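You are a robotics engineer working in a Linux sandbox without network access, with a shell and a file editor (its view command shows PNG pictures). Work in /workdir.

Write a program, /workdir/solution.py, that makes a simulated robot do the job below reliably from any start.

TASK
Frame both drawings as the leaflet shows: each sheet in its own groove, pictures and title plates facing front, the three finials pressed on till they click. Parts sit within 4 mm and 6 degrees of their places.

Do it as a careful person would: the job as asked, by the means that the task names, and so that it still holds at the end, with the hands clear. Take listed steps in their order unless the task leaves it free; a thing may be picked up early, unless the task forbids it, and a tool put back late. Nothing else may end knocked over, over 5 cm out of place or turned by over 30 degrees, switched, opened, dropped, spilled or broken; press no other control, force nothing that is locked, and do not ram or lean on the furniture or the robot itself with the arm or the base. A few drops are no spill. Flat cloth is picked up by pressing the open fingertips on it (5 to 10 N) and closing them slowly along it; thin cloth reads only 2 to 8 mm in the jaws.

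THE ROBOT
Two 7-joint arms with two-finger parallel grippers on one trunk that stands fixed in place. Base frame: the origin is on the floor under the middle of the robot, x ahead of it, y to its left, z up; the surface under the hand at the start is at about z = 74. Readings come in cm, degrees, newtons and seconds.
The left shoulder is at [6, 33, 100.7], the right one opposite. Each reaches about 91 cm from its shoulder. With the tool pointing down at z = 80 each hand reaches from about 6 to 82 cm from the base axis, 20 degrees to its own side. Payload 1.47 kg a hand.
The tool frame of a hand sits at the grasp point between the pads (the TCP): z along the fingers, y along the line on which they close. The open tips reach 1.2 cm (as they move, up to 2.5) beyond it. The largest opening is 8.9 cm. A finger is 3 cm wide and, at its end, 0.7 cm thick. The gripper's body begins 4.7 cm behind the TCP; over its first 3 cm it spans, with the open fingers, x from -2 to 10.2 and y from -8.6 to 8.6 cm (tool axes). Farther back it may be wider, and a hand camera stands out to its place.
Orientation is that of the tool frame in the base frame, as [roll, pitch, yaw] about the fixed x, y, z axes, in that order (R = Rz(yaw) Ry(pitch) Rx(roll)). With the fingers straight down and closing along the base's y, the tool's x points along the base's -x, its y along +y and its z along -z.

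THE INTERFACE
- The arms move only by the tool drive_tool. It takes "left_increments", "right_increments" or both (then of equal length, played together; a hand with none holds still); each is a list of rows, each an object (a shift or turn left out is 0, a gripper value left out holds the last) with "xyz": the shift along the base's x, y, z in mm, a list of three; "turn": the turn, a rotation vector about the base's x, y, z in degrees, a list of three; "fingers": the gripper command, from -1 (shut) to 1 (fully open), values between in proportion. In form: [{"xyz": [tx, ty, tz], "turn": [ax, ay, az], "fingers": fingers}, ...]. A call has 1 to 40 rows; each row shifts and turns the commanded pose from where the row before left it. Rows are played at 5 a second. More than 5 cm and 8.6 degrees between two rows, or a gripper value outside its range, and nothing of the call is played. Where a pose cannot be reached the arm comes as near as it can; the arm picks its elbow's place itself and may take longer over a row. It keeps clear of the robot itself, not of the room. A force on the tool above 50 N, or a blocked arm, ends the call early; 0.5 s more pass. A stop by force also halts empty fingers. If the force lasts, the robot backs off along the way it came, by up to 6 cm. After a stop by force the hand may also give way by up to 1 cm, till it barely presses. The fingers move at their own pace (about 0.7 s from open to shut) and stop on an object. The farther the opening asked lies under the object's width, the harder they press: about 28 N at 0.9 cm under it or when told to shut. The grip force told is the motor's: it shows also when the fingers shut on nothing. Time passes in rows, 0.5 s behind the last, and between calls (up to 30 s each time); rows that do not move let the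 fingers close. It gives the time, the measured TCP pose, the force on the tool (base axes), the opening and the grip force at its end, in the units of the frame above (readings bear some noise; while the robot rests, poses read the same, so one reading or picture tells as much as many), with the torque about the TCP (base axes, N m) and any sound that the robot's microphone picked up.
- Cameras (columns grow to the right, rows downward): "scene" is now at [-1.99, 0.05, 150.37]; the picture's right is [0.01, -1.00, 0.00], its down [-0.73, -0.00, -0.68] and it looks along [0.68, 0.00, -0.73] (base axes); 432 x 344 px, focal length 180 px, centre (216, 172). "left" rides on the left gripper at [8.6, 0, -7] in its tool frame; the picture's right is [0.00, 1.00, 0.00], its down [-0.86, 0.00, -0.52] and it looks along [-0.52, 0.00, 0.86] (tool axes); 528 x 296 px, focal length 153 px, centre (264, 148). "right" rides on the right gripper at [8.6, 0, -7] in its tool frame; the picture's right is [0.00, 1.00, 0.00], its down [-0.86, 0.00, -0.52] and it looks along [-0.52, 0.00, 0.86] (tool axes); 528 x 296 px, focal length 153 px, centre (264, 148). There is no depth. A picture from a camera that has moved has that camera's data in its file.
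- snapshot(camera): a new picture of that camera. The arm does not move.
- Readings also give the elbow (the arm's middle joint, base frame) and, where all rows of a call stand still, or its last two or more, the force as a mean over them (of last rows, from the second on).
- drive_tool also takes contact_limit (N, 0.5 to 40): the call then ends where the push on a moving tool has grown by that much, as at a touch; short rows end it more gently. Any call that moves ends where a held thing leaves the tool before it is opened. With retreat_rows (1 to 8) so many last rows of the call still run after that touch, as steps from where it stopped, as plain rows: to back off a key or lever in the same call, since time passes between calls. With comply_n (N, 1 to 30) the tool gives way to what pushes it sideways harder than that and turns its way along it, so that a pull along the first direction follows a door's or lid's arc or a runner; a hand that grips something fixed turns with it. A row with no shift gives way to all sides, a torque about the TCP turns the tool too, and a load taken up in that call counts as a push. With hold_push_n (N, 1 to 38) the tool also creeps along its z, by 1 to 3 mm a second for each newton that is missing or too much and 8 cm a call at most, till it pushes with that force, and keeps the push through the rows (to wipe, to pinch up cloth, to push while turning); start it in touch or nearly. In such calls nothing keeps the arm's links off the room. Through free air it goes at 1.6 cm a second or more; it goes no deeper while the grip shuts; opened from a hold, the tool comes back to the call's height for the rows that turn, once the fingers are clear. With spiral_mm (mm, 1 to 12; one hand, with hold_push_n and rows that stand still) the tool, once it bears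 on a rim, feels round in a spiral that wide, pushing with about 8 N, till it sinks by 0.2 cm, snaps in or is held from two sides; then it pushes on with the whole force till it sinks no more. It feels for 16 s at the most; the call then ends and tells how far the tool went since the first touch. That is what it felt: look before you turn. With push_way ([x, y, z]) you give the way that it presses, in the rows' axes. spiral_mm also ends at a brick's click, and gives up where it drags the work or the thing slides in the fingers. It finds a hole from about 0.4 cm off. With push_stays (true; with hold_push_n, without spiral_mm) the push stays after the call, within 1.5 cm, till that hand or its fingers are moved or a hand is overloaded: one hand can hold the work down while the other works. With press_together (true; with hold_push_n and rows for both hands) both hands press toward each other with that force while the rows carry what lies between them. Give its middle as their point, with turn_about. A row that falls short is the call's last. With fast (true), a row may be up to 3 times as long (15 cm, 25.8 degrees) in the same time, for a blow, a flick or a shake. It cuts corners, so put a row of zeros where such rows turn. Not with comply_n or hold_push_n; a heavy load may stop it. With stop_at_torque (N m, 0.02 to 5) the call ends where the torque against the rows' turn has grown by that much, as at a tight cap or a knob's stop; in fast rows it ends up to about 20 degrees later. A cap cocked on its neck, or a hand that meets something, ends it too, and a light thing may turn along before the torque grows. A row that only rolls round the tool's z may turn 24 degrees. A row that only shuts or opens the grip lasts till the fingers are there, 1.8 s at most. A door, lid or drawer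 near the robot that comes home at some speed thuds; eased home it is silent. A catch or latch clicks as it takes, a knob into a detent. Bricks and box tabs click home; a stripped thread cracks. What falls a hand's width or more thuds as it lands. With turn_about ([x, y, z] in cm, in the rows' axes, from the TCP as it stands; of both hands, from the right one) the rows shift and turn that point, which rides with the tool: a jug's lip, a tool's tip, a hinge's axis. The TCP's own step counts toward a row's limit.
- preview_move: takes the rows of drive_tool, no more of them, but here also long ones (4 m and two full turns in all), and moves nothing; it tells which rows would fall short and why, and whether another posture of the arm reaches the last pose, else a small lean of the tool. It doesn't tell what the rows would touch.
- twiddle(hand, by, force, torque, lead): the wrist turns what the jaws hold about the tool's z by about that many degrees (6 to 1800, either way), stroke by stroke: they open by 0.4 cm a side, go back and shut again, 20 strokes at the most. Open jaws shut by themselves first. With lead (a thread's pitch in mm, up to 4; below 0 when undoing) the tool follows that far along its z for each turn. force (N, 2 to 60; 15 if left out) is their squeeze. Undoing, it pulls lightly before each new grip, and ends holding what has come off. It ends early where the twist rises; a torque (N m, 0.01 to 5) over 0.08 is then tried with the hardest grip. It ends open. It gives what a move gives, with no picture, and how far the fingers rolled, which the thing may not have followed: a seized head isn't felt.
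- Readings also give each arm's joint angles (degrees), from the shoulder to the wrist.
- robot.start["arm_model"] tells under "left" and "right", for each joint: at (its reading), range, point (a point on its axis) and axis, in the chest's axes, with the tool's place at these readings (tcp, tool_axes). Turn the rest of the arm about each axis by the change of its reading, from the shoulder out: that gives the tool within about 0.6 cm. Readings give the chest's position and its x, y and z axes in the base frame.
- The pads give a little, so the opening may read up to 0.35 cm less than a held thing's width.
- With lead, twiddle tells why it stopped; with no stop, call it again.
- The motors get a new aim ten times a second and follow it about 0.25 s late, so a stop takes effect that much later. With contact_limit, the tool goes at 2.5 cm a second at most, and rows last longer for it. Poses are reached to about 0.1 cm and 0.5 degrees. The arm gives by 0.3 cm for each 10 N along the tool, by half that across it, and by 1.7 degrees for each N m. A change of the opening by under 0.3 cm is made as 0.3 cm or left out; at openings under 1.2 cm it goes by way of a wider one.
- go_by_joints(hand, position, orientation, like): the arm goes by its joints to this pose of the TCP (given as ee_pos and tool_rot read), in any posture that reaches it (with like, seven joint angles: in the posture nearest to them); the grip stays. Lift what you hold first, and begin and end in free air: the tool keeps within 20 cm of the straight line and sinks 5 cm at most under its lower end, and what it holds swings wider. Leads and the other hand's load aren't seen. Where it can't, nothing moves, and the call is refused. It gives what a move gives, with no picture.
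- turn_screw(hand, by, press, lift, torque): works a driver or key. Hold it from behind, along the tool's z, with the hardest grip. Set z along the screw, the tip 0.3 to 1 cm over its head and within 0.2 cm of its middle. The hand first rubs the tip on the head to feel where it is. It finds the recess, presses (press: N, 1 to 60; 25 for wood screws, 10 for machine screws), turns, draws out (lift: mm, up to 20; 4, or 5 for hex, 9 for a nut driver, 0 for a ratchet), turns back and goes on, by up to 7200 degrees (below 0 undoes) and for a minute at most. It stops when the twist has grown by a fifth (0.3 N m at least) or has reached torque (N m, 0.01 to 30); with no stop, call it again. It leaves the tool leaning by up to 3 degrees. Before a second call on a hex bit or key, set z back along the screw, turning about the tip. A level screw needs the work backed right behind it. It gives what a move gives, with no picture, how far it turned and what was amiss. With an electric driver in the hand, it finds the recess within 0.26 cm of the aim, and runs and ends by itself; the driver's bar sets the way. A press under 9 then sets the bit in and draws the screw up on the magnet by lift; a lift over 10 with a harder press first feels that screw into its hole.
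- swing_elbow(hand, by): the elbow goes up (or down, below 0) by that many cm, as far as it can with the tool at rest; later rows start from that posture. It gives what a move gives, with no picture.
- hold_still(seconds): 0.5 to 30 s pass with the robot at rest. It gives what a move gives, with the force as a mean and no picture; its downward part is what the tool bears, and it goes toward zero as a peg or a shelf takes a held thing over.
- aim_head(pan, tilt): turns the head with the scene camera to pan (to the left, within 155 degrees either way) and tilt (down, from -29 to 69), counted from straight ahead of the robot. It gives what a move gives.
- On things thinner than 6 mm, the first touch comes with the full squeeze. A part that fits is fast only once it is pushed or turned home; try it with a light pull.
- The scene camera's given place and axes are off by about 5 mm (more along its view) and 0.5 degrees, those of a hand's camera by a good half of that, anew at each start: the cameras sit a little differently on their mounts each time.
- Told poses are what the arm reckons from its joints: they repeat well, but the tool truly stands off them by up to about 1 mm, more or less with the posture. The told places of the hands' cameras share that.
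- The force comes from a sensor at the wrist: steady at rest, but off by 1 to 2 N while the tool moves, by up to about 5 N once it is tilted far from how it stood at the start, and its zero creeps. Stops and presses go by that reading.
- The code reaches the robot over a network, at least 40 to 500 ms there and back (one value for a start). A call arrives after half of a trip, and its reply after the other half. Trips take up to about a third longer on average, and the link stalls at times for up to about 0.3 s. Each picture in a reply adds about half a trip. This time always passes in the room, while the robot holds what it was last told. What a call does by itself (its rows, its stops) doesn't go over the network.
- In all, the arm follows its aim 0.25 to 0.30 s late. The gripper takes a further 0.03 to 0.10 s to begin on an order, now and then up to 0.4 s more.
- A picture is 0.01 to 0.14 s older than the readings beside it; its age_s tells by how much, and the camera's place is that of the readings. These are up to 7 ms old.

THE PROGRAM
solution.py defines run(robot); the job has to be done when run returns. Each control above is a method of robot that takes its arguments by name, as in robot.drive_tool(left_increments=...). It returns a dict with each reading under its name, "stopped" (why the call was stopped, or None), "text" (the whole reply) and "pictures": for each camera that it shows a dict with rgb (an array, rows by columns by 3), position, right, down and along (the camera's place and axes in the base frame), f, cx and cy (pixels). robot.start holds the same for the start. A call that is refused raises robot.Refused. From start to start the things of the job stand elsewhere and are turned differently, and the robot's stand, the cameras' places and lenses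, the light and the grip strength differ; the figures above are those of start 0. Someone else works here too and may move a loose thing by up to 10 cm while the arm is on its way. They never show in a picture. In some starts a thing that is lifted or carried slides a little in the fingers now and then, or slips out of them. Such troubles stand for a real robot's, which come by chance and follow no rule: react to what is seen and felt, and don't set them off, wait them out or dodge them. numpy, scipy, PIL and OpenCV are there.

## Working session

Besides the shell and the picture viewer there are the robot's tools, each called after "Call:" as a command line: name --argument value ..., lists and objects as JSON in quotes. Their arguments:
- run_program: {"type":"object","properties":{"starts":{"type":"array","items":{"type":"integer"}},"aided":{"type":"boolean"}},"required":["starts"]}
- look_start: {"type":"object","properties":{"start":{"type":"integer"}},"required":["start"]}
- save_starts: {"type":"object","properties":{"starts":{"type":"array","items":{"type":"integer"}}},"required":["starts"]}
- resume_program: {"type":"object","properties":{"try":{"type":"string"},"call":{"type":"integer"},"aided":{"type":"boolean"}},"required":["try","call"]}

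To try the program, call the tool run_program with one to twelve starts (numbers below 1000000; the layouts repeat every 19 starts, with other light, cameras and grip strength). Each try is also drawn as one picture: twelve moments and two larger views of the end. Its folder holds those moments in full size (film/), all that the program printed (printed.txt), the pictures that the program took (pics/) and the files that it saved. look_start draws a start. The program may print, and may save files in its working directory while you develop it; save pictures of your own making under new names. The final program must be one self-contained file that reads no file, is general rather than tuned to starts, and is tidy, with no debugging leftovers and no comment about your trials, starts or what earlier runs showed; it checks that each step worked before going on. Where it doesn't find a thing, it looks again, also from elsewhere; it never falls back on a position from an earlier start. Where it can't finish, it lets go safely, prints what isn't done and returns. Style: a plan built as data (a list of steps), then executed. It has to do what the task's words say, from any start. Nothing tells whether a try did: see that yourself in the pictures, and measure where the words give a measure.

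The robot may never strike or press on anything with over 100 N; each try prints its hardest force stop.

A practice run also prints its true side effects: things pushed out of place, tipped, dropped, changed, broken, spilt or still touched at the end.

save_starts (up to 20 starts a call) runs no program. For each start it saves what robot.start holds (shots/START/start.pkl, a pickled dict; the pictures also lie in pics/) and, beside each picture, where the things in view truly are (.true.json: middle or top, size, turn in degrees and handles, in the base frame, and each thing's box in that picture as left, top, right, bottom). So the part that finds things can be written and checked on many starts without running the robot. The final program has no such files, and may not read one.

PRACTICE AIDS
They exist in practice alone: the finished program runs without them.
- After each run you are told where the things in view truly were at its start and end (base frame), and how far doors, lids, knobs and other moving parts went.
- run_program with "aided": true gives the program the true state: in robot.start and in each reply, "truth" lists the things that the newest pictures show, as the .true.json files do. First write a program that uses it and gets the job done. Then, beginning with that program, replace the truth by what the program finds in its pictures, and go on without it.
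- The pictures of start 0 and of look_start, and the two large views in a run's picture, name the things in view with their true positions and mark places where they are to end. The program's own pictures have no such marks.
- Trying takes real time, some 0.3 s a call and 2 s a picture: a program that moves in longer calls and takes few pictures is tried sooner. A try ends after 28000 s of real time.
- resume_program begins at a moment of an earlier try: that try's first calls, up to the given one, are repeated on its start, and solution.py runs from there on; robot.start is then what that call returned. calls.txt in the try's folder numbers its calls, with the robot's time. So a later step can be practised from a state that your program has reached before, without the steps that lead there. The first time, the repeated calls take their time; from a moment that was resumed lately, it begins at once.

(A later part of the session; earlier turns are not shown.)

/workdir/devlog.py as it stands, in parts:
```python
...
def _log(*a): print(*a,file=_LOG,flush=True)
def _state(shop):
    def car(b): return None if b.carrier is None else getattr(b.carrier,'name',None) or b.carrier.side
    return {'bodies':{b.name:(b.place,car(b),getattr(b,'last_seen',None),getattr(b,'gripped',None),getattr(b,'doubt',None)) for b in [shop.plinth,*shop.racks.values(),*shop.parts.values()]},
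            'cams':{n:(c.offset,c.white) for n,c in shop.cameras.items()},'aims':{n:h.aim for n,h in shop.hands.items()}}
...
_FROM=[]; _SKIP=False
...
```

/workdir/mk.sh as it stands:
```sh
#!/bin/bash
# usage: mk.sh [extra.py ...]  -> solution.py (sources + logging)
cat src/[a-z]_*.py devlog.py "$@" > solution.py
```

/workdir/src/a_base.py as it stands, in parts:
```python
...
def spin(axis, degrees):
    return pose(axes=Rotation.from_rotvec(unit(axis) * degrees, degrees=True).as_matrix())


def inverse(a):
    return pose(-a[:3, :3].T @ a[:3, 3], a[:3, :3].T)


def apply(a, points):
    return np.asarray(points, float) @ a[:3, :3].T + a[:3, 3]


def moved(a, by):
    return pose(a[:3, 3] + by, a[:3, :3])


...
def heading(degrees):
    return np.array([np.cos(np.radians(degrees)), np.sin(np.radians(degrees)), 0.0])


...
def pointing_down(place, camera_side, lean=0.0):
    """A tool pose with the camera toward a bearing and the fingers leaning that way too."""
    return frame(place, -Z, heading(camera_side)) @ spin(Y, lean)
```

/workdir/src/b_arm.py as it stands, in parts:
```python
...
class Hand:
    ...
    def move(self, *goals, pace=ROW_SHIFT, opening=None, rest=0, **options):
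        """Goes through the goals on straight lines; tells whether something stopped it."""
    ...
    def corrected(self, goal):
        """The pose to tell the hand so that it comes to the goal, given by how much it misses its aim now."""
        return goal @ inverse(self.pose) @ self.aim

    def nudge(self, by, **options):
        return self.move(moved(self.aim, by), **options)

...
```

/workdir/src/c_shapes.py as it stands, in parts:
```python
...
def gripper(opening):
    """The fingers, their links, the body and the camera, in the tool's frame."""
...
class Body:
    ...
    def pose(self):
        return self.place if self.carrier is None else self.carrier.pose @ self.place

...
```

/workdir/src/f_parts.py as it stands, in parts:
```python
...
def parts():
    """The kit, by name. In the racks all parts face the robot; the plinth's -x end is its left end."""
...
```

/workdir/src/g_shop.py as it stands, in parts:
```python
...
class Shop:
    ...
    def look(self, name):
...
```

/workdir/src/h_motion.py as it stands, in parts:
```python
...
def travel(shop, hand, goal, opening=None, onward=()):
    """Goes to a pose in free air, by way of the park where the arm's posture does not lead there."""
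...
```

```bash
cd /workdir && cat runs/031_start26/log.txt | grep -v view| cut -c1-130
```

```text
STEP fit the left backing c126
   c127 t259.2 drive l n25 [34.28, 39.97, 107.63] F [-0.3, -0.4, 0.7] op 8.84  
   c128 t264.9 go_by l n0 [34.01, 42.03, 109.96] F [-0.3, -0.3, 0.6] op 8.84  
   c129 t271.7 drive r n27 [36.63, 23.24, 82.15] F [-0.3, -0.4, 0.0] op 4.0  
EXP 6 6 (0, -4, 0) 0
   c130 t273.3 drive r n5 [36.67, 23.32, 77.03] F [-0.3, -0.6, 0.2] op 6.0  
   c131 t274.9 drive r n6 [36.69, 23.28, 76.48] F [-0.3, -1.2, 1.0] op 6.0 stopped in row 5 (right hand): the force on t 
   c132 t277.6 drive r n10 [36.77, 19.56, 76.44] F [-0.1, 1.0, 5.0] op 6.04  
   c133 t278.6 drive r n1 [36.72, 19.24, 77.97] F [-0.3, -0.9, 0.4] op 6.0  
TRUTH [36.7, 19.5, 74.1] 162.0 90
EXP 6 6 (-4, 0, 0) 0
   c135 t280.3 drive r n4 [36.65, 19.5, 77.07] F [-0.2, -0.4, 0.4] op 6.0  
   c136 t282.0 drive r n6 [36.68, 19.52, 76.47] F [-0.2, -0.5, 0.7] op 6.0 stopped in row 5 (right hand): the force on t 
   c137 t284.7 drive r n10 [32.95, 19.64, 76.43] F [2.1, -0.3, 5.3] op 6.08  
   c138 t285.7 drive r n1 [32.65, 19.46, 78.09] F [-0.4, -0.7, 0.1] op 6.0  
TRUTH [32.9, 19.6, 74.1] 162.0 90
EXP 0 6 (0, 4, 0) 0
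   c140 t287.4 drive r n4 [32.92, 19.62, 77.35] F [-0.3, -0.7, 0.4] op 0.0  
   c141 t288.9 drive r n6 [32.92, 19.65, 76.8] F [-0.3, -0.4, 0.6] op 0.0 stopped in row 5 (right hand): the force on t 
   c142 t291.6 drive r n10 [32.98, 23.67, 76.77] F [-0.7, -3.7, 7.0] op 0.0  
   c143 t292.6 drive r n1 [32.93, 23.64, 78.42] F [-0.3, -0.6, 0.3] op 0.0  
TRUTH [33.0, 23.6, 74.1] 162.0 90
EXP 6 2 (0, -4, 0) 0
   c145 t294.3 drive r n4 [32.94, 23.6, 77.02] F [-0.2, -0.6, 0.3] op 6.0  
   c146 t296.0 drive r n6 [32.98, 23.71, 76.49] F [-0.1, -0.7, 0.4] op 6.0 stopped in row 5 (right hand): the force on t 
   c147 t298.6 drive r n10 [32.96, 19.66, 76.45] F [-0.8, -0.2, 2.6] op 6.0  
   c148 t299.5 drive r n1 [33.02, 19.62, 78.35] F [-0.2, -0.8, 0.0] op 6.0  
TRUTH [33.1, 20.2, 74.1] 161.0 90
EXP 6 15 (0, 4, 0) 0
   c150 t301.2 drive r n4 [33.01, 20.15, 77.06] F [-0.3, -0.8, 0.2] op 6.0  
   c151 t302.8 drive r n6 [33.1, 20.28, 76.49] F [-0.3, -0.7, 0.4] op 6.0 stopped in row 5 (right hand): the force on t 
   c152 t305.5 drive r n10 [33.27, 24.31, 76.46] F [-0.1, -7.0, 15.1] op 5.72  
   c153 t306.4 drive r n1 [33.01, 24.2, 77.35] F [-0.4, -0.8, -0.1] op 5.96 stopped in row 1 (right hand): the held thing 
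 REGAIN
   c154 t311.8 drive r n25 [33.86, -38.42, 108.19] F [-0.4, -0.6, -0.1] op 5.96  
   c155 t317.5 go_by r n0 [33.97, -42.03, 110.04] F [-0.1, -0.6, 0.0] op 5.96  
 find_stand left rack True [62.01 28.04 75.85] 0.2 [0.8s]
 find_stand right rack True [ 61.18 -35.41  75.88] -3.2 [0.8s]
 find_stand plinth True [51.25 -3.81 76.4 ] -89.0 [0.2s]
   c157 t326.3 drive r n27 [36.62, 23.26, 82.16] F [-0.1, -0.6, -0.1] op 3.96  
EXP 6 6 (0, -4, 0) 0
   c158 t328.0 drive r n5 [36.71, 23.23, 77.04] F [-0.2, -0.7, 0.4] op 5.96  
   c159 t329.6 drive r n6 [36.72, 23.25, 76.48] F [-0.2, -0.4, 0.6] op 5.96 stopped in row 5 (right hand): the force on t 
   c160 t332.3 drive r n10 [36.69, 19.48, 76.26] F [-0.5, 1.6, 5.1] op 6.04  
   c161 t333.5 drive r n1 [36.71, 19.24, 77.91] F [-0.1, -0.9, 0.2] op 5.96  
TRUTH [33.9, 20.5, 74.1] 161.0 90
EXP 6 6 (-4, 0, 0) 0
   c163 t335.2 drive r n4 [33.84, 20.52, 76.98] F [-0.3, -0.8, 0.2] op 5.96  
   c164 t336.8 drive r n6 [33.9, 20.51, 76.49] F [-0.3, -0.8, 0.6] op 5.96 stopped in row 5 (right hand): the force on t 
   c165 t339.5 drive r n10 [30.15, 20.66, 76.44] F [1.7, -0.4, 5.4] op 6.0  
   c166 t340.6 drive r n1 [29.91, 20.51, 77.95] F [-0.2, -0.6, 0.1] op 5.96  
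TRUTH [30.2, 20.7, 74.1] 161.0 90
EXP 0 6 (0, 4, 0) 0
   c168 t342.2 drive r n4 [30.2, 20.74, 77.35] F [-0.2, -0.8, 0.2] op 0.0  
   c169 t343.9 drive r n6 [30.21, 20.74, 76.79] F [0.0, -0.5, 0.5] op 0.0 stopped in row 5 (right hand): the force on t 
   c170 t346.6 drive r n10 [30.24, 24.73, 76.81] F [-0.2, -3.0, 5.7] op 0.0  
   c171 t347.6 drive r n1 [30.15, 24.73, 78.42] F [-0.3, -0.7, 0.1] op 0.0  
TRUTH [30.2, 24.6, 74.1] 161.0 90
EXP 6 2 (0, -4, 0) 0
   c173 t349.3 drive r n4 [30.22, 24.59, 77.04] F [-0.4, -0.7, 0.3] op 6.0  
   c174 t350.9 drive r n6 [30.19, 24.62, 76.48] F [0.0, -0.5, 0.7] op 6.0 stopped in row 5 (right hand): the force on t 
   c175 t353.6 drive r n10 [30.22, 20.59, 76.48] F [-0.2, -0.4, 1.0] op 6.0  
   c176 t354.5 drive r n1 [30.16, 20.53, 78.39] F [-0.1, -0.6, 0.1] op 6.0  
TRUTH [30.3, 21.0, 74.1] 161.0 90
EXP 6 15 (0, 4, 0) 0
   c178 t356.2 drive r n4 [30.39, 21.04, 77.04] F [-0.1, -0.7, 0.1] op 6.0  
   c179 t357.8 drive r n6 [30.4, 21.07, 76.47] F [-0.1, -0.4, 0.5] op 6.0 stopped in row 5 (right hand): the force on t 
   c180 t360.5 drive r n10 [30.55, 25.14, 76.46] F [-0.4, -6.3, 14.9] op 5.72  
   c181 t361.4 drive r n1 [30.3, 25.08, 77.45] F [-0.2, -0.7, 0.1] op 5.96 stopped in row 1 (right hand): the held thing 
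 REGAIN
   c182 t367.1 drive r n25 [34.0, -42.13, 110.03] F [0.1, -0.7, 0.0] op 5.96  
 find_stand left rack True [62.01 28.04 75.85] 0.2 [0.7s]
 find_stand right rack True [ 61.18 -35.41  75.88] -3.2 [0.7s]
 find_stand plinth True [51.25 -3.81 76.4 ] -89.0 [0.2s]
   c184 t375.0 drive r n26 [36.76, 23.27, 82.17] F [-0.2, -0.7, 0.0] op 3.96  
EXP 6 6 (0, -4, 0) 0
   c185 t376.7 drive r n5 [36.68, 23.17, 77.06] F [-0.2, -0.5, 0.3] op 5.96  
   c186 t378.4 drive r n6 [36.69, 23.18, 76.48] F [-0.2, -0.3, 0.8] op 5.96 stopped in row 5 (right hand): the force on t 
   c187 t381.1 drive r n10 [36.63, 19.4, 76.22] F [-0.1, 1.4, 4.7] op 6.08  
   c188 t381.9 drive r n1 [36.63, 19.22, 77.8] F [-0.2, -0.6, 0.1] op 5.96  
TRUTH [30.8, 21.1, 74.1] 161.0 90
EXP 6 6 (-4, 0, 0) 0
   c190 t383.9 drive r n5 [30.79, 21.07, 77.11] F [-0.2, -0.4, 0.4] op 5.96  
   c191 t385.5 drive r n6 [30.8, 21.09, 76.48] F [-0.1, -0.8, 0.6] op 5.96 stopped in row 5 (right hand): the force on t 
   c192 t388.2 drive r n10 [27.07, 21.23, 76.44] F [1.3, -0.5, 5.8] op 6.04  
   c193 t389.2 drive r n1 [26.83, 21.03, 77.94] F [-0.2, -0.2, 0.1] op 5.96  
TRUTH [27.1, 21.2, 74.1] 161.0 90
EXP 0 6 (0, 4, 0) 0
   c195 t390.9 drive r n4 [27.13, 21.26, 77.39] F [-0.2, -0.4, 0.2] op 0.0  
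   c196 t392.6 drive r n6 [27.11, 21.3, 76.8] F [-0.1, -0.1, 0.2] op 0.0 stopped in row 5 (right hand): the force on t 
   c197 t395.2 drive r n10 [27.16, 25.22, 76.77] F [-0.6, -3.2, 7.1] op 0.0  
   c198 t396.1 drive r n1 [27.16, 25.21, 78.33] F [-0.1, -0.5, 0.2] op 0.0  
TRUTH [27.1, 25.1, 74.1] 161.0 90
EXP 6 2 (0, -4, 0) 0
   c200 t397.8 drive r n4 [27.03, 25.09, 77.12] F [-0.4, -0.6, 0.1] op 6.0  
   c201 t399.5 drive r n6 [27.06, 25.12, 76.47] F [-0.4, -0.1, 0.7] op 6.0 stopped in row 5 (right hand): the force on t 
   c202 t402.1 drive r n10 [27.03, 21.17, 76.46] F [-0.8, -0.1, 2.8] op 6.0  
   c203 t403.0 drive r n1 [27.04, 21.1, 78.41] F [0.1, -0.2, 0.0] op 6.0  
TRUTH [27.1, 21.8, 74.1] 161.0 90
EXP 6 15 (0, 4, 0) 0
   c205 t404.7 drive r n4 [27.13, 21.82, 77.02] F [-0.1, -0.4, 0.3] op 6.0  
   c206 t406.4 drive r n6 [27.13, 21.87, 76.46] F [-0.1, -0.2, 0.5] op 6.0 stopped in row 5 (right hand): the force on t 
   c207 t409.6 drive r n10 [27.25, 26.09, 76.39] F [-0.8, -5.5, 16.2] op 5.96  
   c208 t410.6 drive r n1 [27.12, 25.84, 77.38] F [-0.5, 0.0, 0.4] op 5.76 stopped in row 1 (right hand): the held thing 
 REGAIN
   c209 t416.0 drive r n25 [33.74, -38.51, 108.39] F [-0.4, -0.2, 0.5] op 6.04  
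   c210 t421.7 go_by r n0 [33.95, -41.97, 109.98] F [-0.5, -0.5, 0.3] op 6.04  
 find_stand left rack True [62.01 28.04 75.85] 0.2 [0.8s]
 find_stand right rack True [ 61.18 -35.41  75.88] -3.2 [0.8s]
 find_stand plinth True [51.25 -3.81 76.4 ] -89.0 [0.2s]
   c212 t430.4 drive r n27 [36.66, 23.27, 82.15] F [-0.4, -0.2, 0.1] op 3.96  
EXP 6 6 (0, -4, 0) 0
   c213 t432.1 drive r n5 [36.66, 23.3, 77.06] F [-0.3, -0.2, 0.5] op 5.96  
   c214 t434.0 drive r n6 [36.68, 23.27, 76.19] F [-0.1, 0.1, 0.9] op 5.96 stopped in row 6 (right hand): the force on t 
   c215 t436.7 drive r n10 [36.64, 19.63, 76.18] F [-0.4, 3.3, 5.7] op 6.0  
   c216 t437.7 drive r n1 [36.63, 19.24, 77.71] F [-0.4, -0.3, 0.6] op 5.96  
TRUTH [27.6, 25.8, 74.1] 161.0 90
EXP 6 6 (-4, 0, 0) 0
   c218 t439.8 drive r n6 [27.57, 25.79, 76.98] F [-0.4, -0.4, 0.2] op 5.96  
   c219 t441.4 drive r n6 [27.69, 25.87, 76.49] F [-0.4, -0.4, 0.8] op 5.96 stopped in row 5 (right hand): the force on t 
   c220 t444.1 drive r n10 [23.83, 25.93, 76.46] F [1.6, 0.8, 5.4] op 6.0  
   c221 t445.1 drive r n1 [23.61, 25.82, 78.06] F [-0.7, -0.2, 0.3] op 5.96  
TRUTH [23.9, 25.9, 74.1] 161.0 90
EXP 0 6 (0, 4, 0) 0
   c223 t446.8 drive r n4 [23.86, 25.88, 77.32] F [-0.5, -0.2, 0.1] op 0.0  
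   c224 t448.4 drive r n6 [23.94, 25.95, 76.81] F [-0.2, -0.1, 0.6] op 0.0 stopped in row 5 (right hand): the force on t 
   c225 t451.1 drive r n10 [23.97, 30.02, 76.79] F [-0.7, -3.2, 6.7] op 0.0  
   c226 t452.1 drive r n1 [23.98, 29.86, 78.42] F [-0.2, -0.1, 0.5] op 0.0  
TRUTH [24.0, 29.9, 74.1] 161.0 90
EXP 6 2 (0, -4, 0) 0
   c228 t453.8 drive r n4 [23.89, 29.96, 77.0] F [-0.4, -0.4, 0.4] op 6.0  
   c229 t455.5 drive r n6 [23.93, 29.97, 76.5] F [-0.3, -0.4, 0.7] op 6.0 stopped in row 5 (right hand): the force on t 
   c230 t458.2 drive r n10 [23.92, 26.02, 76.47] F [-0.2, 0.5, 1.3] op 6.04  
   c231 t459.2 drive r n1 [23.93, 25.92, 78.37] F [-0.3, -0.4, 0.1] op 6.0  
TRUTH [24.0, 26.8, 74.1] 160.0 90
EXP 6 15 (0, 4, 0) 0
   c233 t460.9 drive r n4 [24.02, 26.77, 77.03] F [-0.3, -0.3, 0.2] op 6.0  
   c234 t462.6 drive r n6 [24.01, 26.83, 76.47] F [-0.3, -0.2, 0.5] op 6.0 stopped in row 5 (right hand): the force on t 
   c235 t465.9 drive r n10 [24.07, 31.09, 76.45] F [-0.4, -2.9, 14.1] op 5.72  
   c236 t466.9 drive r n1 [23.98, 30.76, 77.26] F [-0.3, -0.3, 0.0] op 5.96 stopped in row 1 (right hand): the held thing 
 REGAIN
   c237 t472.5 drive r n25 [34.11, -41.96, 110.08] F [-0.3, 0.0, 0.1] op 5.96  
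 find_stand left rack True [62.01 28.04 75.85] 0.2 [0.7s]
 find_stand right rack True [ 61.18 -35.41  75.88] -3.2 [0.7s]
 find_stand plinth True [51.25 -3.81 76.4 ] -89.0 [0.2s]
FAILED fit the left backing
STEP fit the right backing c238
 choose_carry right cost 1.6 hold 0 w 0.3 cam -93 lean 0 -> -89 0 False [0.1s]
   c239 t478.0 drive r n12 [63.96, -41.47, 93.51] F [-0.5, -0.2, 0.1] op 2.16  
 anchor right rack share 0.70 len 348 at [ 61.2  -35.45  75.88] -3.3  [0.1s]
 presence right backing 0.85 [0.0s]
   c241 t479.6 drive r n3 [63.98, -41.48, 92.33] F [0.0, -0.1, 0.4] op 2.16  
   c242 t482.3 drive r n10 [63.88, -41.7, 87.48] F [-0.2, -0.2, 0.3] op 2.16  
   c243 t483.6 drive r n1 [63.86, -41.7, 87.49] F [-0.5, -0.5, 0.4] op 0.32  
   c244 t484.8 drive r n3 [63.82, -41.68, 89.46] F [-0.5, -0.2, -0.1] op 0.28  
   c245 t488.7 drive r n16 [53.71, -9.77, 106.4] F [-0.3, -0.1, -0.3] op 0.28  
 anchor plinth share 0.83 len 90 at [51.38 -3.66 76.41] -88.8 err [0.08 0.14 0.01] yaw 0.2 tilt 0 [0.1s]
 measure right backing moved in tool [ 0.01 -0.03 -0.15  0.13 -0.06 -0.11] over seat [ 0.01 -0.06 17.15  0.14 -0.13] err [-0.04  0
   c248 t491.1 drive r n3 [53.82, -9.8, 103.87] F [-0.3, -0.1, -0.1] op 0.28  
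   c249 t492.0 drive r n1 [53.81, -9.8, 103.9] F [-0.4, -0.1, 0.0] op 0.28  
 anchor plinth share 0.80 len 88 at [51.38 -3.65 76.41] -88.7 err [0.08 0.15 0.01] yaw 0.3 tilt 0 [0.1s]
 measure right backing moved in tool [-0.03 -0.01  0.07  0.04  0.07 -0.1 ] over seat [ 0.04  0.03 14.57  0.17 -0.2 ] err [-0.03  0
   c252 t493.7 drive r n2 [53.85, -9.79, 103.32] F [-0.1, -0.1, -0.1] op 0.28  
   c253 t496.0 drive r n8 [53.9, -9.82, 101.67] F [-0.5, 0.0, 0.0] op 0.28  
   c254 t502.1 drive r n27 [53.86, -9.76, 89.46] F [-0.7, -0.1, 0.8] op 0.28 stopped in row 27 (right hand): the force on  
 insert right backing height 0.13 [0.6s]
   c255 t503.4 drive r n1 [53.85, -9.76, 89.46] F [-0.4, -0.2, 0.4] op 2.2  
   c256 t504.7 drive r n3 [53.87, -9.85, 91.01] F [-0.3, -0.1, 0.3] op 2.2  
   c257 t505.8 drive r n2 [53.86, -9.8, 94.97] F [-0.3, 0.1, 0.4] op 2.2  
 anchor plinth share 0.82 len 165 at [51.42 -3.6  76.42] -89.0 err [0.11 0.2  0.02] yaw 0.0 tilt 0 [0.1s]
 presence right backing 0.82 [0.0s]
DONE fit the right backing
STEP fit the left backing c258
   c259 t512.6 drive r n29 [36.85, 23.3, 82.13] F [-0.6, -0.4, 0.1] op 4.0  
EXP 6 6 (0, -4, 0) 0
   c260 t514.3 drive r n5 [36.68, 23.26, 77.11] F [-0.3, -0.1, 0.2] op 6.0  
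   c261 t516.3 drive r n6 [36.73, 23.27, 76.15] F [-0.3, 0.0, 0.6] op 6.0 stopped in row 6 (right hand): the force on t 
   c262 t519.0 drive r n10 [36.67, 19.57, 76.17] F [-0.4, 3.2, 6.3] op 6.04  
   c263 t520.0 drive r n1 [36.68, 19.19, 77.68] F [-0.2, -0.2, 0.1] op 6.0  
TRUTH [24.2, 30.9, 74.1] 159.0 90
EXP 6 6 (-4, 0, 0) 0
   c265 t522.5 drive r n8 [24.17, 30.96, 77.08] F [-0.2, -0.1, 0.2] op 6.0  
   c266 t524.1 drive r n6 [24.16, 30.94, 76.47] F [-0.4, -0.1, 0.7] op 6.0 stopped in row 5 (right hand): the force on t 
   c267 t527.0 drive r n10 [20.7, 31.08, 76.44] F [2.4, -0.3, 5.3] op 6.04  
   c268 t528.0 drive r n1 [20.42, 30.95, 78.01] F [-0.1, -0.6, 0.4] op 6.0  
TRUTH [21.1, 31.1, 74.1] 159.0 90
EXP 0 6 (0, 4, 0) 0
   c270 t529.7 drive r n4 [21.15, 31.1, 77.32] F [-0.4, -0.2, 0.3] op 0.0  
   c271 t531.3 drive r n6 [21.14, 31.15, 76.83] F [-0.1, 0.0, 0.8] op 0.0 stopped in row 5 (right hand): the force on t 
   c272 t534.0 drive r n10 [21.14, 35.09, 76.79] F [0.0, -2.9, 5.8] op 0.0  
   c273 t534.9 drive r n1 [21.09, 35.04, 78.39] F [-0.3, -0.3, -0.1] op 0.0  
TRUTH [21.1, 34.5, 74.1] 170.0 90
EXP 6 2 (0, -4, 0) 0
   c275 t536.6 drive r n4 [21.09, 34.57, 77.05] F [-0.3, -0.5, 0.4] op 6.0  
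   c276 t538.2 drive r n6 [21.08, 34.58, 76.5] F [-0.2, -0.4, 0.9] op 6.0 stopped in row 5 (right hand): the force on t 
   c277 t540.9 drive r n10 [21.11, 30.52, 76.47] F [-0.2, 0.2, 1.0] op 6.0  
   c278 t541.8 drive r n1 [21.07, 30.54, 78.4] F [0.1, 0.0, -0.3] op 6.0  
TRUTH [21.0, 32.8, 74.1] 170.0 90
EXP 6 15 (0, 4, 0) 0
   c280 t543.5 drive r n4 [20.99, 32.76, 77.07] F [-0.3, 0.0, 0.0] op 6.0  
   c281 t545.2 drive r n6 [21.02, 32.85, 76.49] F [-0.3, -0.3, 0.3] op 6.0 stopped in row 5 (right hand): the force on t 
   c282 t547.0 drive r n10 [21.14, 33.76, 76.54] F [-0.8, -3.0, 12.9] op 5.56  
   c283 t548.0 drive r n1 [20.97, 33.49, 77.4] F [-0.4, -0.3, 0.4] op 5.96 stopped in row 1 (right hand): the held thing 
 REGAIN
   c284 t553.7 drive r n25 [34.06, -41.96, 110.02] F [-0.4, -0.2, 0.5] op 5.96  
   c285 t555.0 go_by r n0 [34.01, -42.02, 109.97] F [-0.1, 0.2, 0.3] op 5.96  
 find_stand left rack True [62.01 28.04 75.85] 0.2 [0.8s]
 find_stand right rack True [ 61.2  -35.45  75.88] -3.3 [0.7s]
 find_stand plinth True [51.42 -3.6  76.42] -89.0 [0.2s]
   c287 t563.5 drive r n27 [36.68, 23.3, 82.16] F [0.0, -0.2, -0.3] op 3.96  
EXP 6 6 (0, -4, 0) 0
   c288 t565.2 drive r n5 [36.64, 23.22, 77.0] F [-0.2, -0.2, 0.0] op 5.96  
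   c289 t567.0 drive r n6 [36.65, 23.24, 76.2] F [-0.3, -0.4, 0.6] op 6.0 stopped in row 6 (right hand): the force on t 
   c290 t569.7 drive r n10 [36.65, 19.57, 76.19] F [0.0, 2.9, 5.5] op 6.04  
   c291 t570.7 drive r n1 [36.63, 19.16, 77.7] F [0.2, 0.1, 0.3] op 5.96  
TRUTH [21.1, 33.6, 74.2] 171.0 90
EXP 6 6 (-4, 0, 0) 0
   c293 t573.4 drive r n9 [21.12, 33.61, 76.99] F [-0.2, -0.3, 0.4] op 5.96  
   c294 t575.0 drive r n6 [21.1, 33.66, 76.48] F [-0.1, -0.5, 0.8] op 5.96 stopped in row 5 (right hand): the force on t 
   c295 t576.0 drive r n10 [20.75, 33.76, 76.46] F [1.5, -0.6, 3.7] op 6.0  
   c296 t577.1 drive r n1 [20.65, 33.63, 77.74] F [-0.1, -0.4, 0.4] op 5.96  
TRUTH [21.0, 33.7, 74.1] 171.0 90
EXP 0 6 (0, 4, 0) 0
   c298 t578.8 drive r n4 [20.96, 33.74, 77.41] F [0.0, -0.2, 0.2] op 0.0  
   c299 t580.4 drive r n6 [20.98, 33.79, 76.78] F [-0.1, 0.0, 0.6] op 0.0 stopped in row 5 (right hand): the force on t 
   c300 t583.1 drive r n10 [21.09, 37.75, 76.79] F [0.3, -3.2, 5.4] op 0.0  
   c301 t584.1 drive r n1 [21.06, 37.75, 78.47] F [0.0, -0.1, 0.4] op 0.0  
TRUTH [21.0, 37.2, 74.1] 177.0 90
EXP 6 2 (0, -4, 0) 0
   c303 t585.8 drive r n4 [20.95, 37.25, 76.95] F [-0.2, -0.4, 0.1] op 6.0  
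   c304 t587.5 drive r n6 [20.96, 37.28, 76.47] F [-0.3, -0.5, 1.0] op 6.0 stopped in row 5 (right hand): the force on t 
   c305 t590.1 drive r n10 [20.97, 33.18, 76.47] F [-0.2, 0.1, 1.5] op 6.0  
   c306 t591.2 drive r n1 [20.89, 33.22, 78.42] F [-0.2, -0.5, 0.1] op 6.0  
TRUTH [21.2, 34.4, 74.1] 176.0 90
EXP 6 15 (0, 4, 0) 0
   c308 t592.9 drive r n4 [21.26, 34.36, 77.06] F [0.2, -0.4, -0.1] op 6.0  
   c309 t594.4 drive r n6 [21.23, 34.44, 76.51] F [-0.1, -0.8, 0.5] op 6.0 stopped in row 5 (right hand): the force on t 
   c310 t597.4 drive r n10 [21.43, 37.91, 76.31] F [-0.1, -4.6, 12.6] op 5.96  
   c311 t598.6 drive r n1 [21.21, 37.82, 77.2] F [-0.1, -0.6, -0.2] op 6.08 stopped in row 1 (right hand): the held thing 
 REGAIN
   c312 t604.6 drive r n26 [34.13, -42.06, 110.06] F [0.1, -0.4, 0.1] op 6.08  
 find_stand left rack True [62.01 28.04 75.85] 0.2 [0.8s]
 find_stand right rack True [ 61.2  -35.45  75.88] -3.3 [0.7s]
 find_stand plinth True [51.42 -3.6  76.42] -89.0 [0.2s]
   c314 t612.7 drive r n26 [36.84, 23.3, 82.14] F [-0.2, -0.7, -0.1] op 3.96  
EXP 6 6 (0, -4, 0) 0
   c315 t614.3 drive r n5 [36.73, 23.25, 77.04] F [0.0, -0.7, 0.2] op 5.96  
   c316 t616.3 drive r n6 [36.75, 23.29, 76.2] F [0.0, -0.7, 0.6] op 5.96 stopped in row 6 (right hand): the force on t 
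   c317 t618.9 drive r n10 [36.67, 19.62, 76.17] F [-0.2, 3.1, 6.1] op 6.0  
   c318 t619.8 drive r n1 [36.65, 19.23, 77.49] F [0.0, -0.7, 0.0] op 5.96  
TRUTH [21.1, 37.4, 74.1] 178.0 90
EXP 6 6 (-4, 0, 0) 0
   c320 t622.5 drive r n9 [21.2, 37.4, 77.1] F [-0.1, -0.5, 0.1] op 5.96  
   c321 t624.4 drive r n6 [21.17, 37.44, 76.47] F [-0.1, -0.6, 0.3] op 5.96 stopped in row 6 (right hand): the force on t 
   c322 t625.8 drive r n10 [20.21, 37.52, 76.45] F [2.3, -1.1, 5.7] op 6.04  
   c323 t626.8 drive r n1 [20.03, 37.46, 77.97] F [0.3, -0.6, 0.4] op 5.96  
TRUTH [20.5, 37.4, 74.1] 178.0 90
EXP 0 6 (0, 4, 0) 0
   c325 t628.5 drive r n4 [20.48, 37.31, 77.33] F [0.0, -0.6, 0.3] op 0.0  
   c326 t630.1 drive r n6 [20.49, 37.37, 76.79] F [0.1, -0.3, 0.7] op 0.0 stopped in row 5 (right hand): the force on t 
   c327 t631.2 drive r n10 [20.6, 38.0, 76.78] F [0.6, -2.9, 5.4] op 0.0  
   c328 t632.3 drive r n1 [20.55, 37.94, 77.6] F [-0.1, -0.3, 0.5] op 0.0  
TRUTH [20.5, 37.8, 74.1] 178.0 90
EXP 6 2 (0, -4, 0) 0
   c330 t634.0 drive r n4 [20.48, 37.81, 77.04] F [0.0, -0.7, -0.1] op 6.0  
   c331 t635.6 drive r n6 [20.53, 37.85, 76.47] F [0.1, -1.1, 0.6] op 6.0 stopped in row 5 (right hand): the force on t 
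   c332 t638.3 drive r n10 [20.46, 33.78, 76.49] F [0.0, -0.6, 0.8] op 6.0  
   c333 t639.2 drive r n1 [20.43, 33.73, 77.27] F [-0.1, -0.5, -0.1] op 6.0  
TRUTH [20.5, 35.8, 74.1] 178.0 90
EXP 6 15 (0, 4, 0) 0
   c335 t640.9 drive r n4 [20.56, 35.8, 77.09] F [-0.1, -0.9, 0.2] op 6.0  
   c336 t642.5 drive r n6 [20.56, 35.84, 76.49] F [0.0, -0.9, 0.6] op 6.0 stopped in row 5 (right hand): the force on t 
   c337 t644.2 drive r n10 [20.62, 36.57, 76.4] F [-0.2, -1.9, 8.6] op 6.04  
   c338 t645.2 drive r n1 [20.57, 36.35, 77.65] F [0.0, -0.7, 0.4] op 5.96  
TRUTH [20.6, 36.3, 74.1] 178.0 90
EXP 6 6 (0, -4, 0) 20
   c340 t647.3 drive r n6 [20.56, 36.76, 77.45] F [-0.3, -0.3, 0.1] op 5.96  
   c341 t648.9 drive r n6 [20.57, 36.75, 76.89] F [-0.2, -0.3, 0.2] op 5.96 stopped in row 5 (right hand): the force on t 
   c342 t649.9 drive r n10 [20.55, 36.42, 76.88] F [-0.4, 1.3, 3.9] op 5.96  
   c343 t650.8 drive r n1 [20.57, 36.16, 78.16] F [-0.1, -0.5, -0.2] op 5.96  
TRUTH [20.5, 36.2, 74.1] 178.0 90
EXP 6 6 (0, 4, 0) 20
   c345 t652.5 drive r n4 [20.48, 36.91, 77.41] F [-0.2, -0.3, -0.2] op 5.96  
   c346 t654.2 drive r n6 [20.47, 36.95, 76.88] F [-0.4, -0.2, 0.5] op 5.96 stopped in row 5 (right hand): the force on t 
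   c347 t656.8 drive r n10 [20.59, 40.99, 76.85] F [-0.3, -3.0, 6.0] op 6.0  
   c348 t657.9 drive r n1 [20.5, 40.89, 78.37] F [-0.2, -0.6, -0.1] op 5.96  
TRUTH [20.6, 39.7, 74.2] -180.0 90
```

```bash
cd /workdir && cat > tmp/hook.py <<'E'
def _tr(shop,key='backing'):
    v=shop.look('scene'); t=[t for t in v.truth if key in t['name']][0]; _log('TRUTH',t['centre'],t['yaw'],t['tilt'],t['foot_top_z']); return np.array(t['centre']),t['yaw']
def _mark(shop,words): _pk.dump(_state(shop),open(f'state_c{_N[1]}.pkl','wb')); _log('STEP',words,f'c{_N[1]}')
def _once(shop,name):
    try: _exp(shop,name)
    except Trouble as e: _log('TROUBLE',e)
    raise SystemExit
_mp=make_plan; _W=_FROM[0]
def make_plan(): return [s._replace(action=_once) if s.words==_W else s for s in _mp()]
E
cat > tmp/x2.py <<'E'
def _exp(shop,name):
    part=shop.parts[name]; hand=shop.hands['right']; m=part.middle; yaw=162
    travel(shop,hand,pointing_down(m+8*Z,72),8.9)
    for F,ins,ln,turn,piv in ((6,0.5,8,-50,0),(6,0.5,8,50,0),(3,0.5,8,-50,0),(6,0.5,8,50,5.4),(6,1.5,0,-50,0),(10,0.5,8,50,0)):
        _log('EXP',F,ins,ln,turn,piv)
        d=heading(yaw-90); e=np.r_[m[:2],74.3]-d*(6.75-ins)
        t=pointing_down((0,0,0),yaw-90,ln); low=apply(t,gripper(8.9).corners); low=low[low[:,2]<low[:,2].min()+0.05].mean(axis=0)
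        t=moved(t,e-low)
        hand.move(hand.corrected(moved(t,0.6*Z)),rest=1)
        hand.nudge(-1.2*Z,pace=0.2,contact_limit=1.5)
        c=pose(e+piv*heading(yaw)); a=hand.aim
        with contextlib.suppress(Slipped):
            hand.move(*[c@spin(Z,x)@inverse(c)@a for x in np.r_[0,0,0,np.linspace(0,turn,18)]],hold_push_n=F,push_way=[0,0,-1]); hand.aim=hand.pose
            hand.nudge(2*Z)
        m,yaw=_tr(shop)
E
./mk.sh tmp/extra.py tmp/x2.py tmp/hook.py
```

```text
(no output)
```

Call:
resume_program --try "030_start26" --call 126 --aided true

```text
start 26: the program ran to its end; ended at 324 s after 33 calls; force stops 0; side effects: none; picture: runs/032_start26/film.png
truly, at the start (base frame, cm): frame plinth middle [57.2, -3.0, 75.2], turned -26.0 degrees; end post middle [64.0, 24.0, 82.9], turned -90.0 degrees; middle post middle [64.0, 18.2, 82.9], turned -90.0 degrees; end post middle [63.3, -31.7, 82.9], turned 87.0 degrees; glazing pane middle [60.5, 34.0, 81.1], turned -90.0 degrees; window mount middle [55.8, 34.0, 81.2], turned -90.0 degrees; pot study middle [51.5, 34.0, 81.1], turned -90.0 degrees; backing board middle [65.0, 34.0, 81.1], turned -90.0 degrees; gold title plate middle [51.5, 24.0, 76.4], turned -90.0 degrees; glazing pane middle [59.2, -41.5, 81.1], turned -93.0 degrees; window mount middle [54.6, -41.2, 81.2], turned -93.0 degrees; leaf study middle [50.3, -41.0, 81.1], turned -93.0 degrees; backing board middle [63.7, -41.7, 81.1], turned -93.0 degrees; silver title plate middle [50.8, -31.0, 76.4], turned -93.0 degrees; top rail middle [61.6, -25.7, 77.2], turned -3.0 degrees; finial middle [57.0, 24.0, 77.3], turned -90.0 degrees
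truly, at the end (base frame, cm): frame plinth middle [51.3, -3.8, 75.2], turned -89.0 degrees; end post middle [52.5, 8.4, 83.5], turned -89.0 degrees; end post middle [53.0, -16.0, 83.5], turned 91.0 degrees; glazing pane middle [60.5, 34.0, 81.1], turned -90.0 degrees; window mount middle [55.8, 34.0, 81.2], turned -90.0 degrees; pot study middle [51.5, 34.0, 81.1], turned -90.0 degrees; backing board middle [35.0, 27.2, 74.1], turned -168.0 degrees; gold title plate middle [51.5, 24.0, 76.4], turned -90.0 degrees; top rail middle [61.6, -25.7, 77.2], turned -3.0 degrees; finial middle [57.0, 24.0, 77.3], turned -90.0 degrees; finial middle [57.0, 18.2, 77.3], turned -90.0 degrees; left frame board middle [62.0, 28.0, 75.2], turned -90.0 degrees; blue drape middle [61.5, 56.3, 75.8], its own corners [[58.1, 57.6, 74.1], [51.6, 50.3, 75.9], [67.4, 55.1, 74.1], [63.5, 64.7, 74.1]], 28% lying open
calls 159 views 6 cpu 1
```

```bash
cd /workdir && cat runs/032_start26/log.txt | grep -E "EXP|TRU|TRO| n2[01]"| cut -c1-130 | head -30
```

```text
EXP 6 0.5 8 -50 0
   c132 t278.1 drive r n21 [36.03, 18.07, 75.76] F [0.0, -1.0, 5.9] op 8.92  
TRUTH [39.6, 20.8, 74.1] 124.0 90 [74.0, 74.3]
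EXP 6 0.5 8 50 0
   c137 t287.1 drive r n21 [34.44, 18.77, 75.73] F [-0.9, 0.0, 6.0] op 8.92  
TRUTH [35.2, 23.4, 74.1] 172.0 90 [74.0, 74.3]
EXP 3 0.5 8 -50 0
   c142 t296.1 drive r n21 [35.56, 17.77, 75.74] F [-0.1, -0.4, 2.5] op 8.88  
TRUTH [39.5, 20.7, 74.1] 125.0 90 [74.0, 74.3]
EXP 6 0.5 8 50 5.4
   c147 t304.9 drive r n21 [36.76, 22.49, 75.74] F [-1.0, -1.3, 5.7] op 8.88  
TRUTH [37.3, 27.1, 74.1] 174.0 90 [74.0, 74.3]
EXP 6 1.5 0 -50 0
   c152 t313.7 drive r n21 [37.03, 21.99, 75.55] F [0.0, -1.1, 6.1] op 8.92  
TRUTH [39.9, 26.3, 74.1] 145.0 90 [74.0, 74.3]
EXP 10 0.5 8 50 0
   c157 t322.9 drive r n21 [35.81, 22.59, 75.71] F [-0.9, 0.1, 10.1] op 8.92  
TRUTH [35.0, 27.2, 74.1] -168.0 90 [74.0, 74.3]
```

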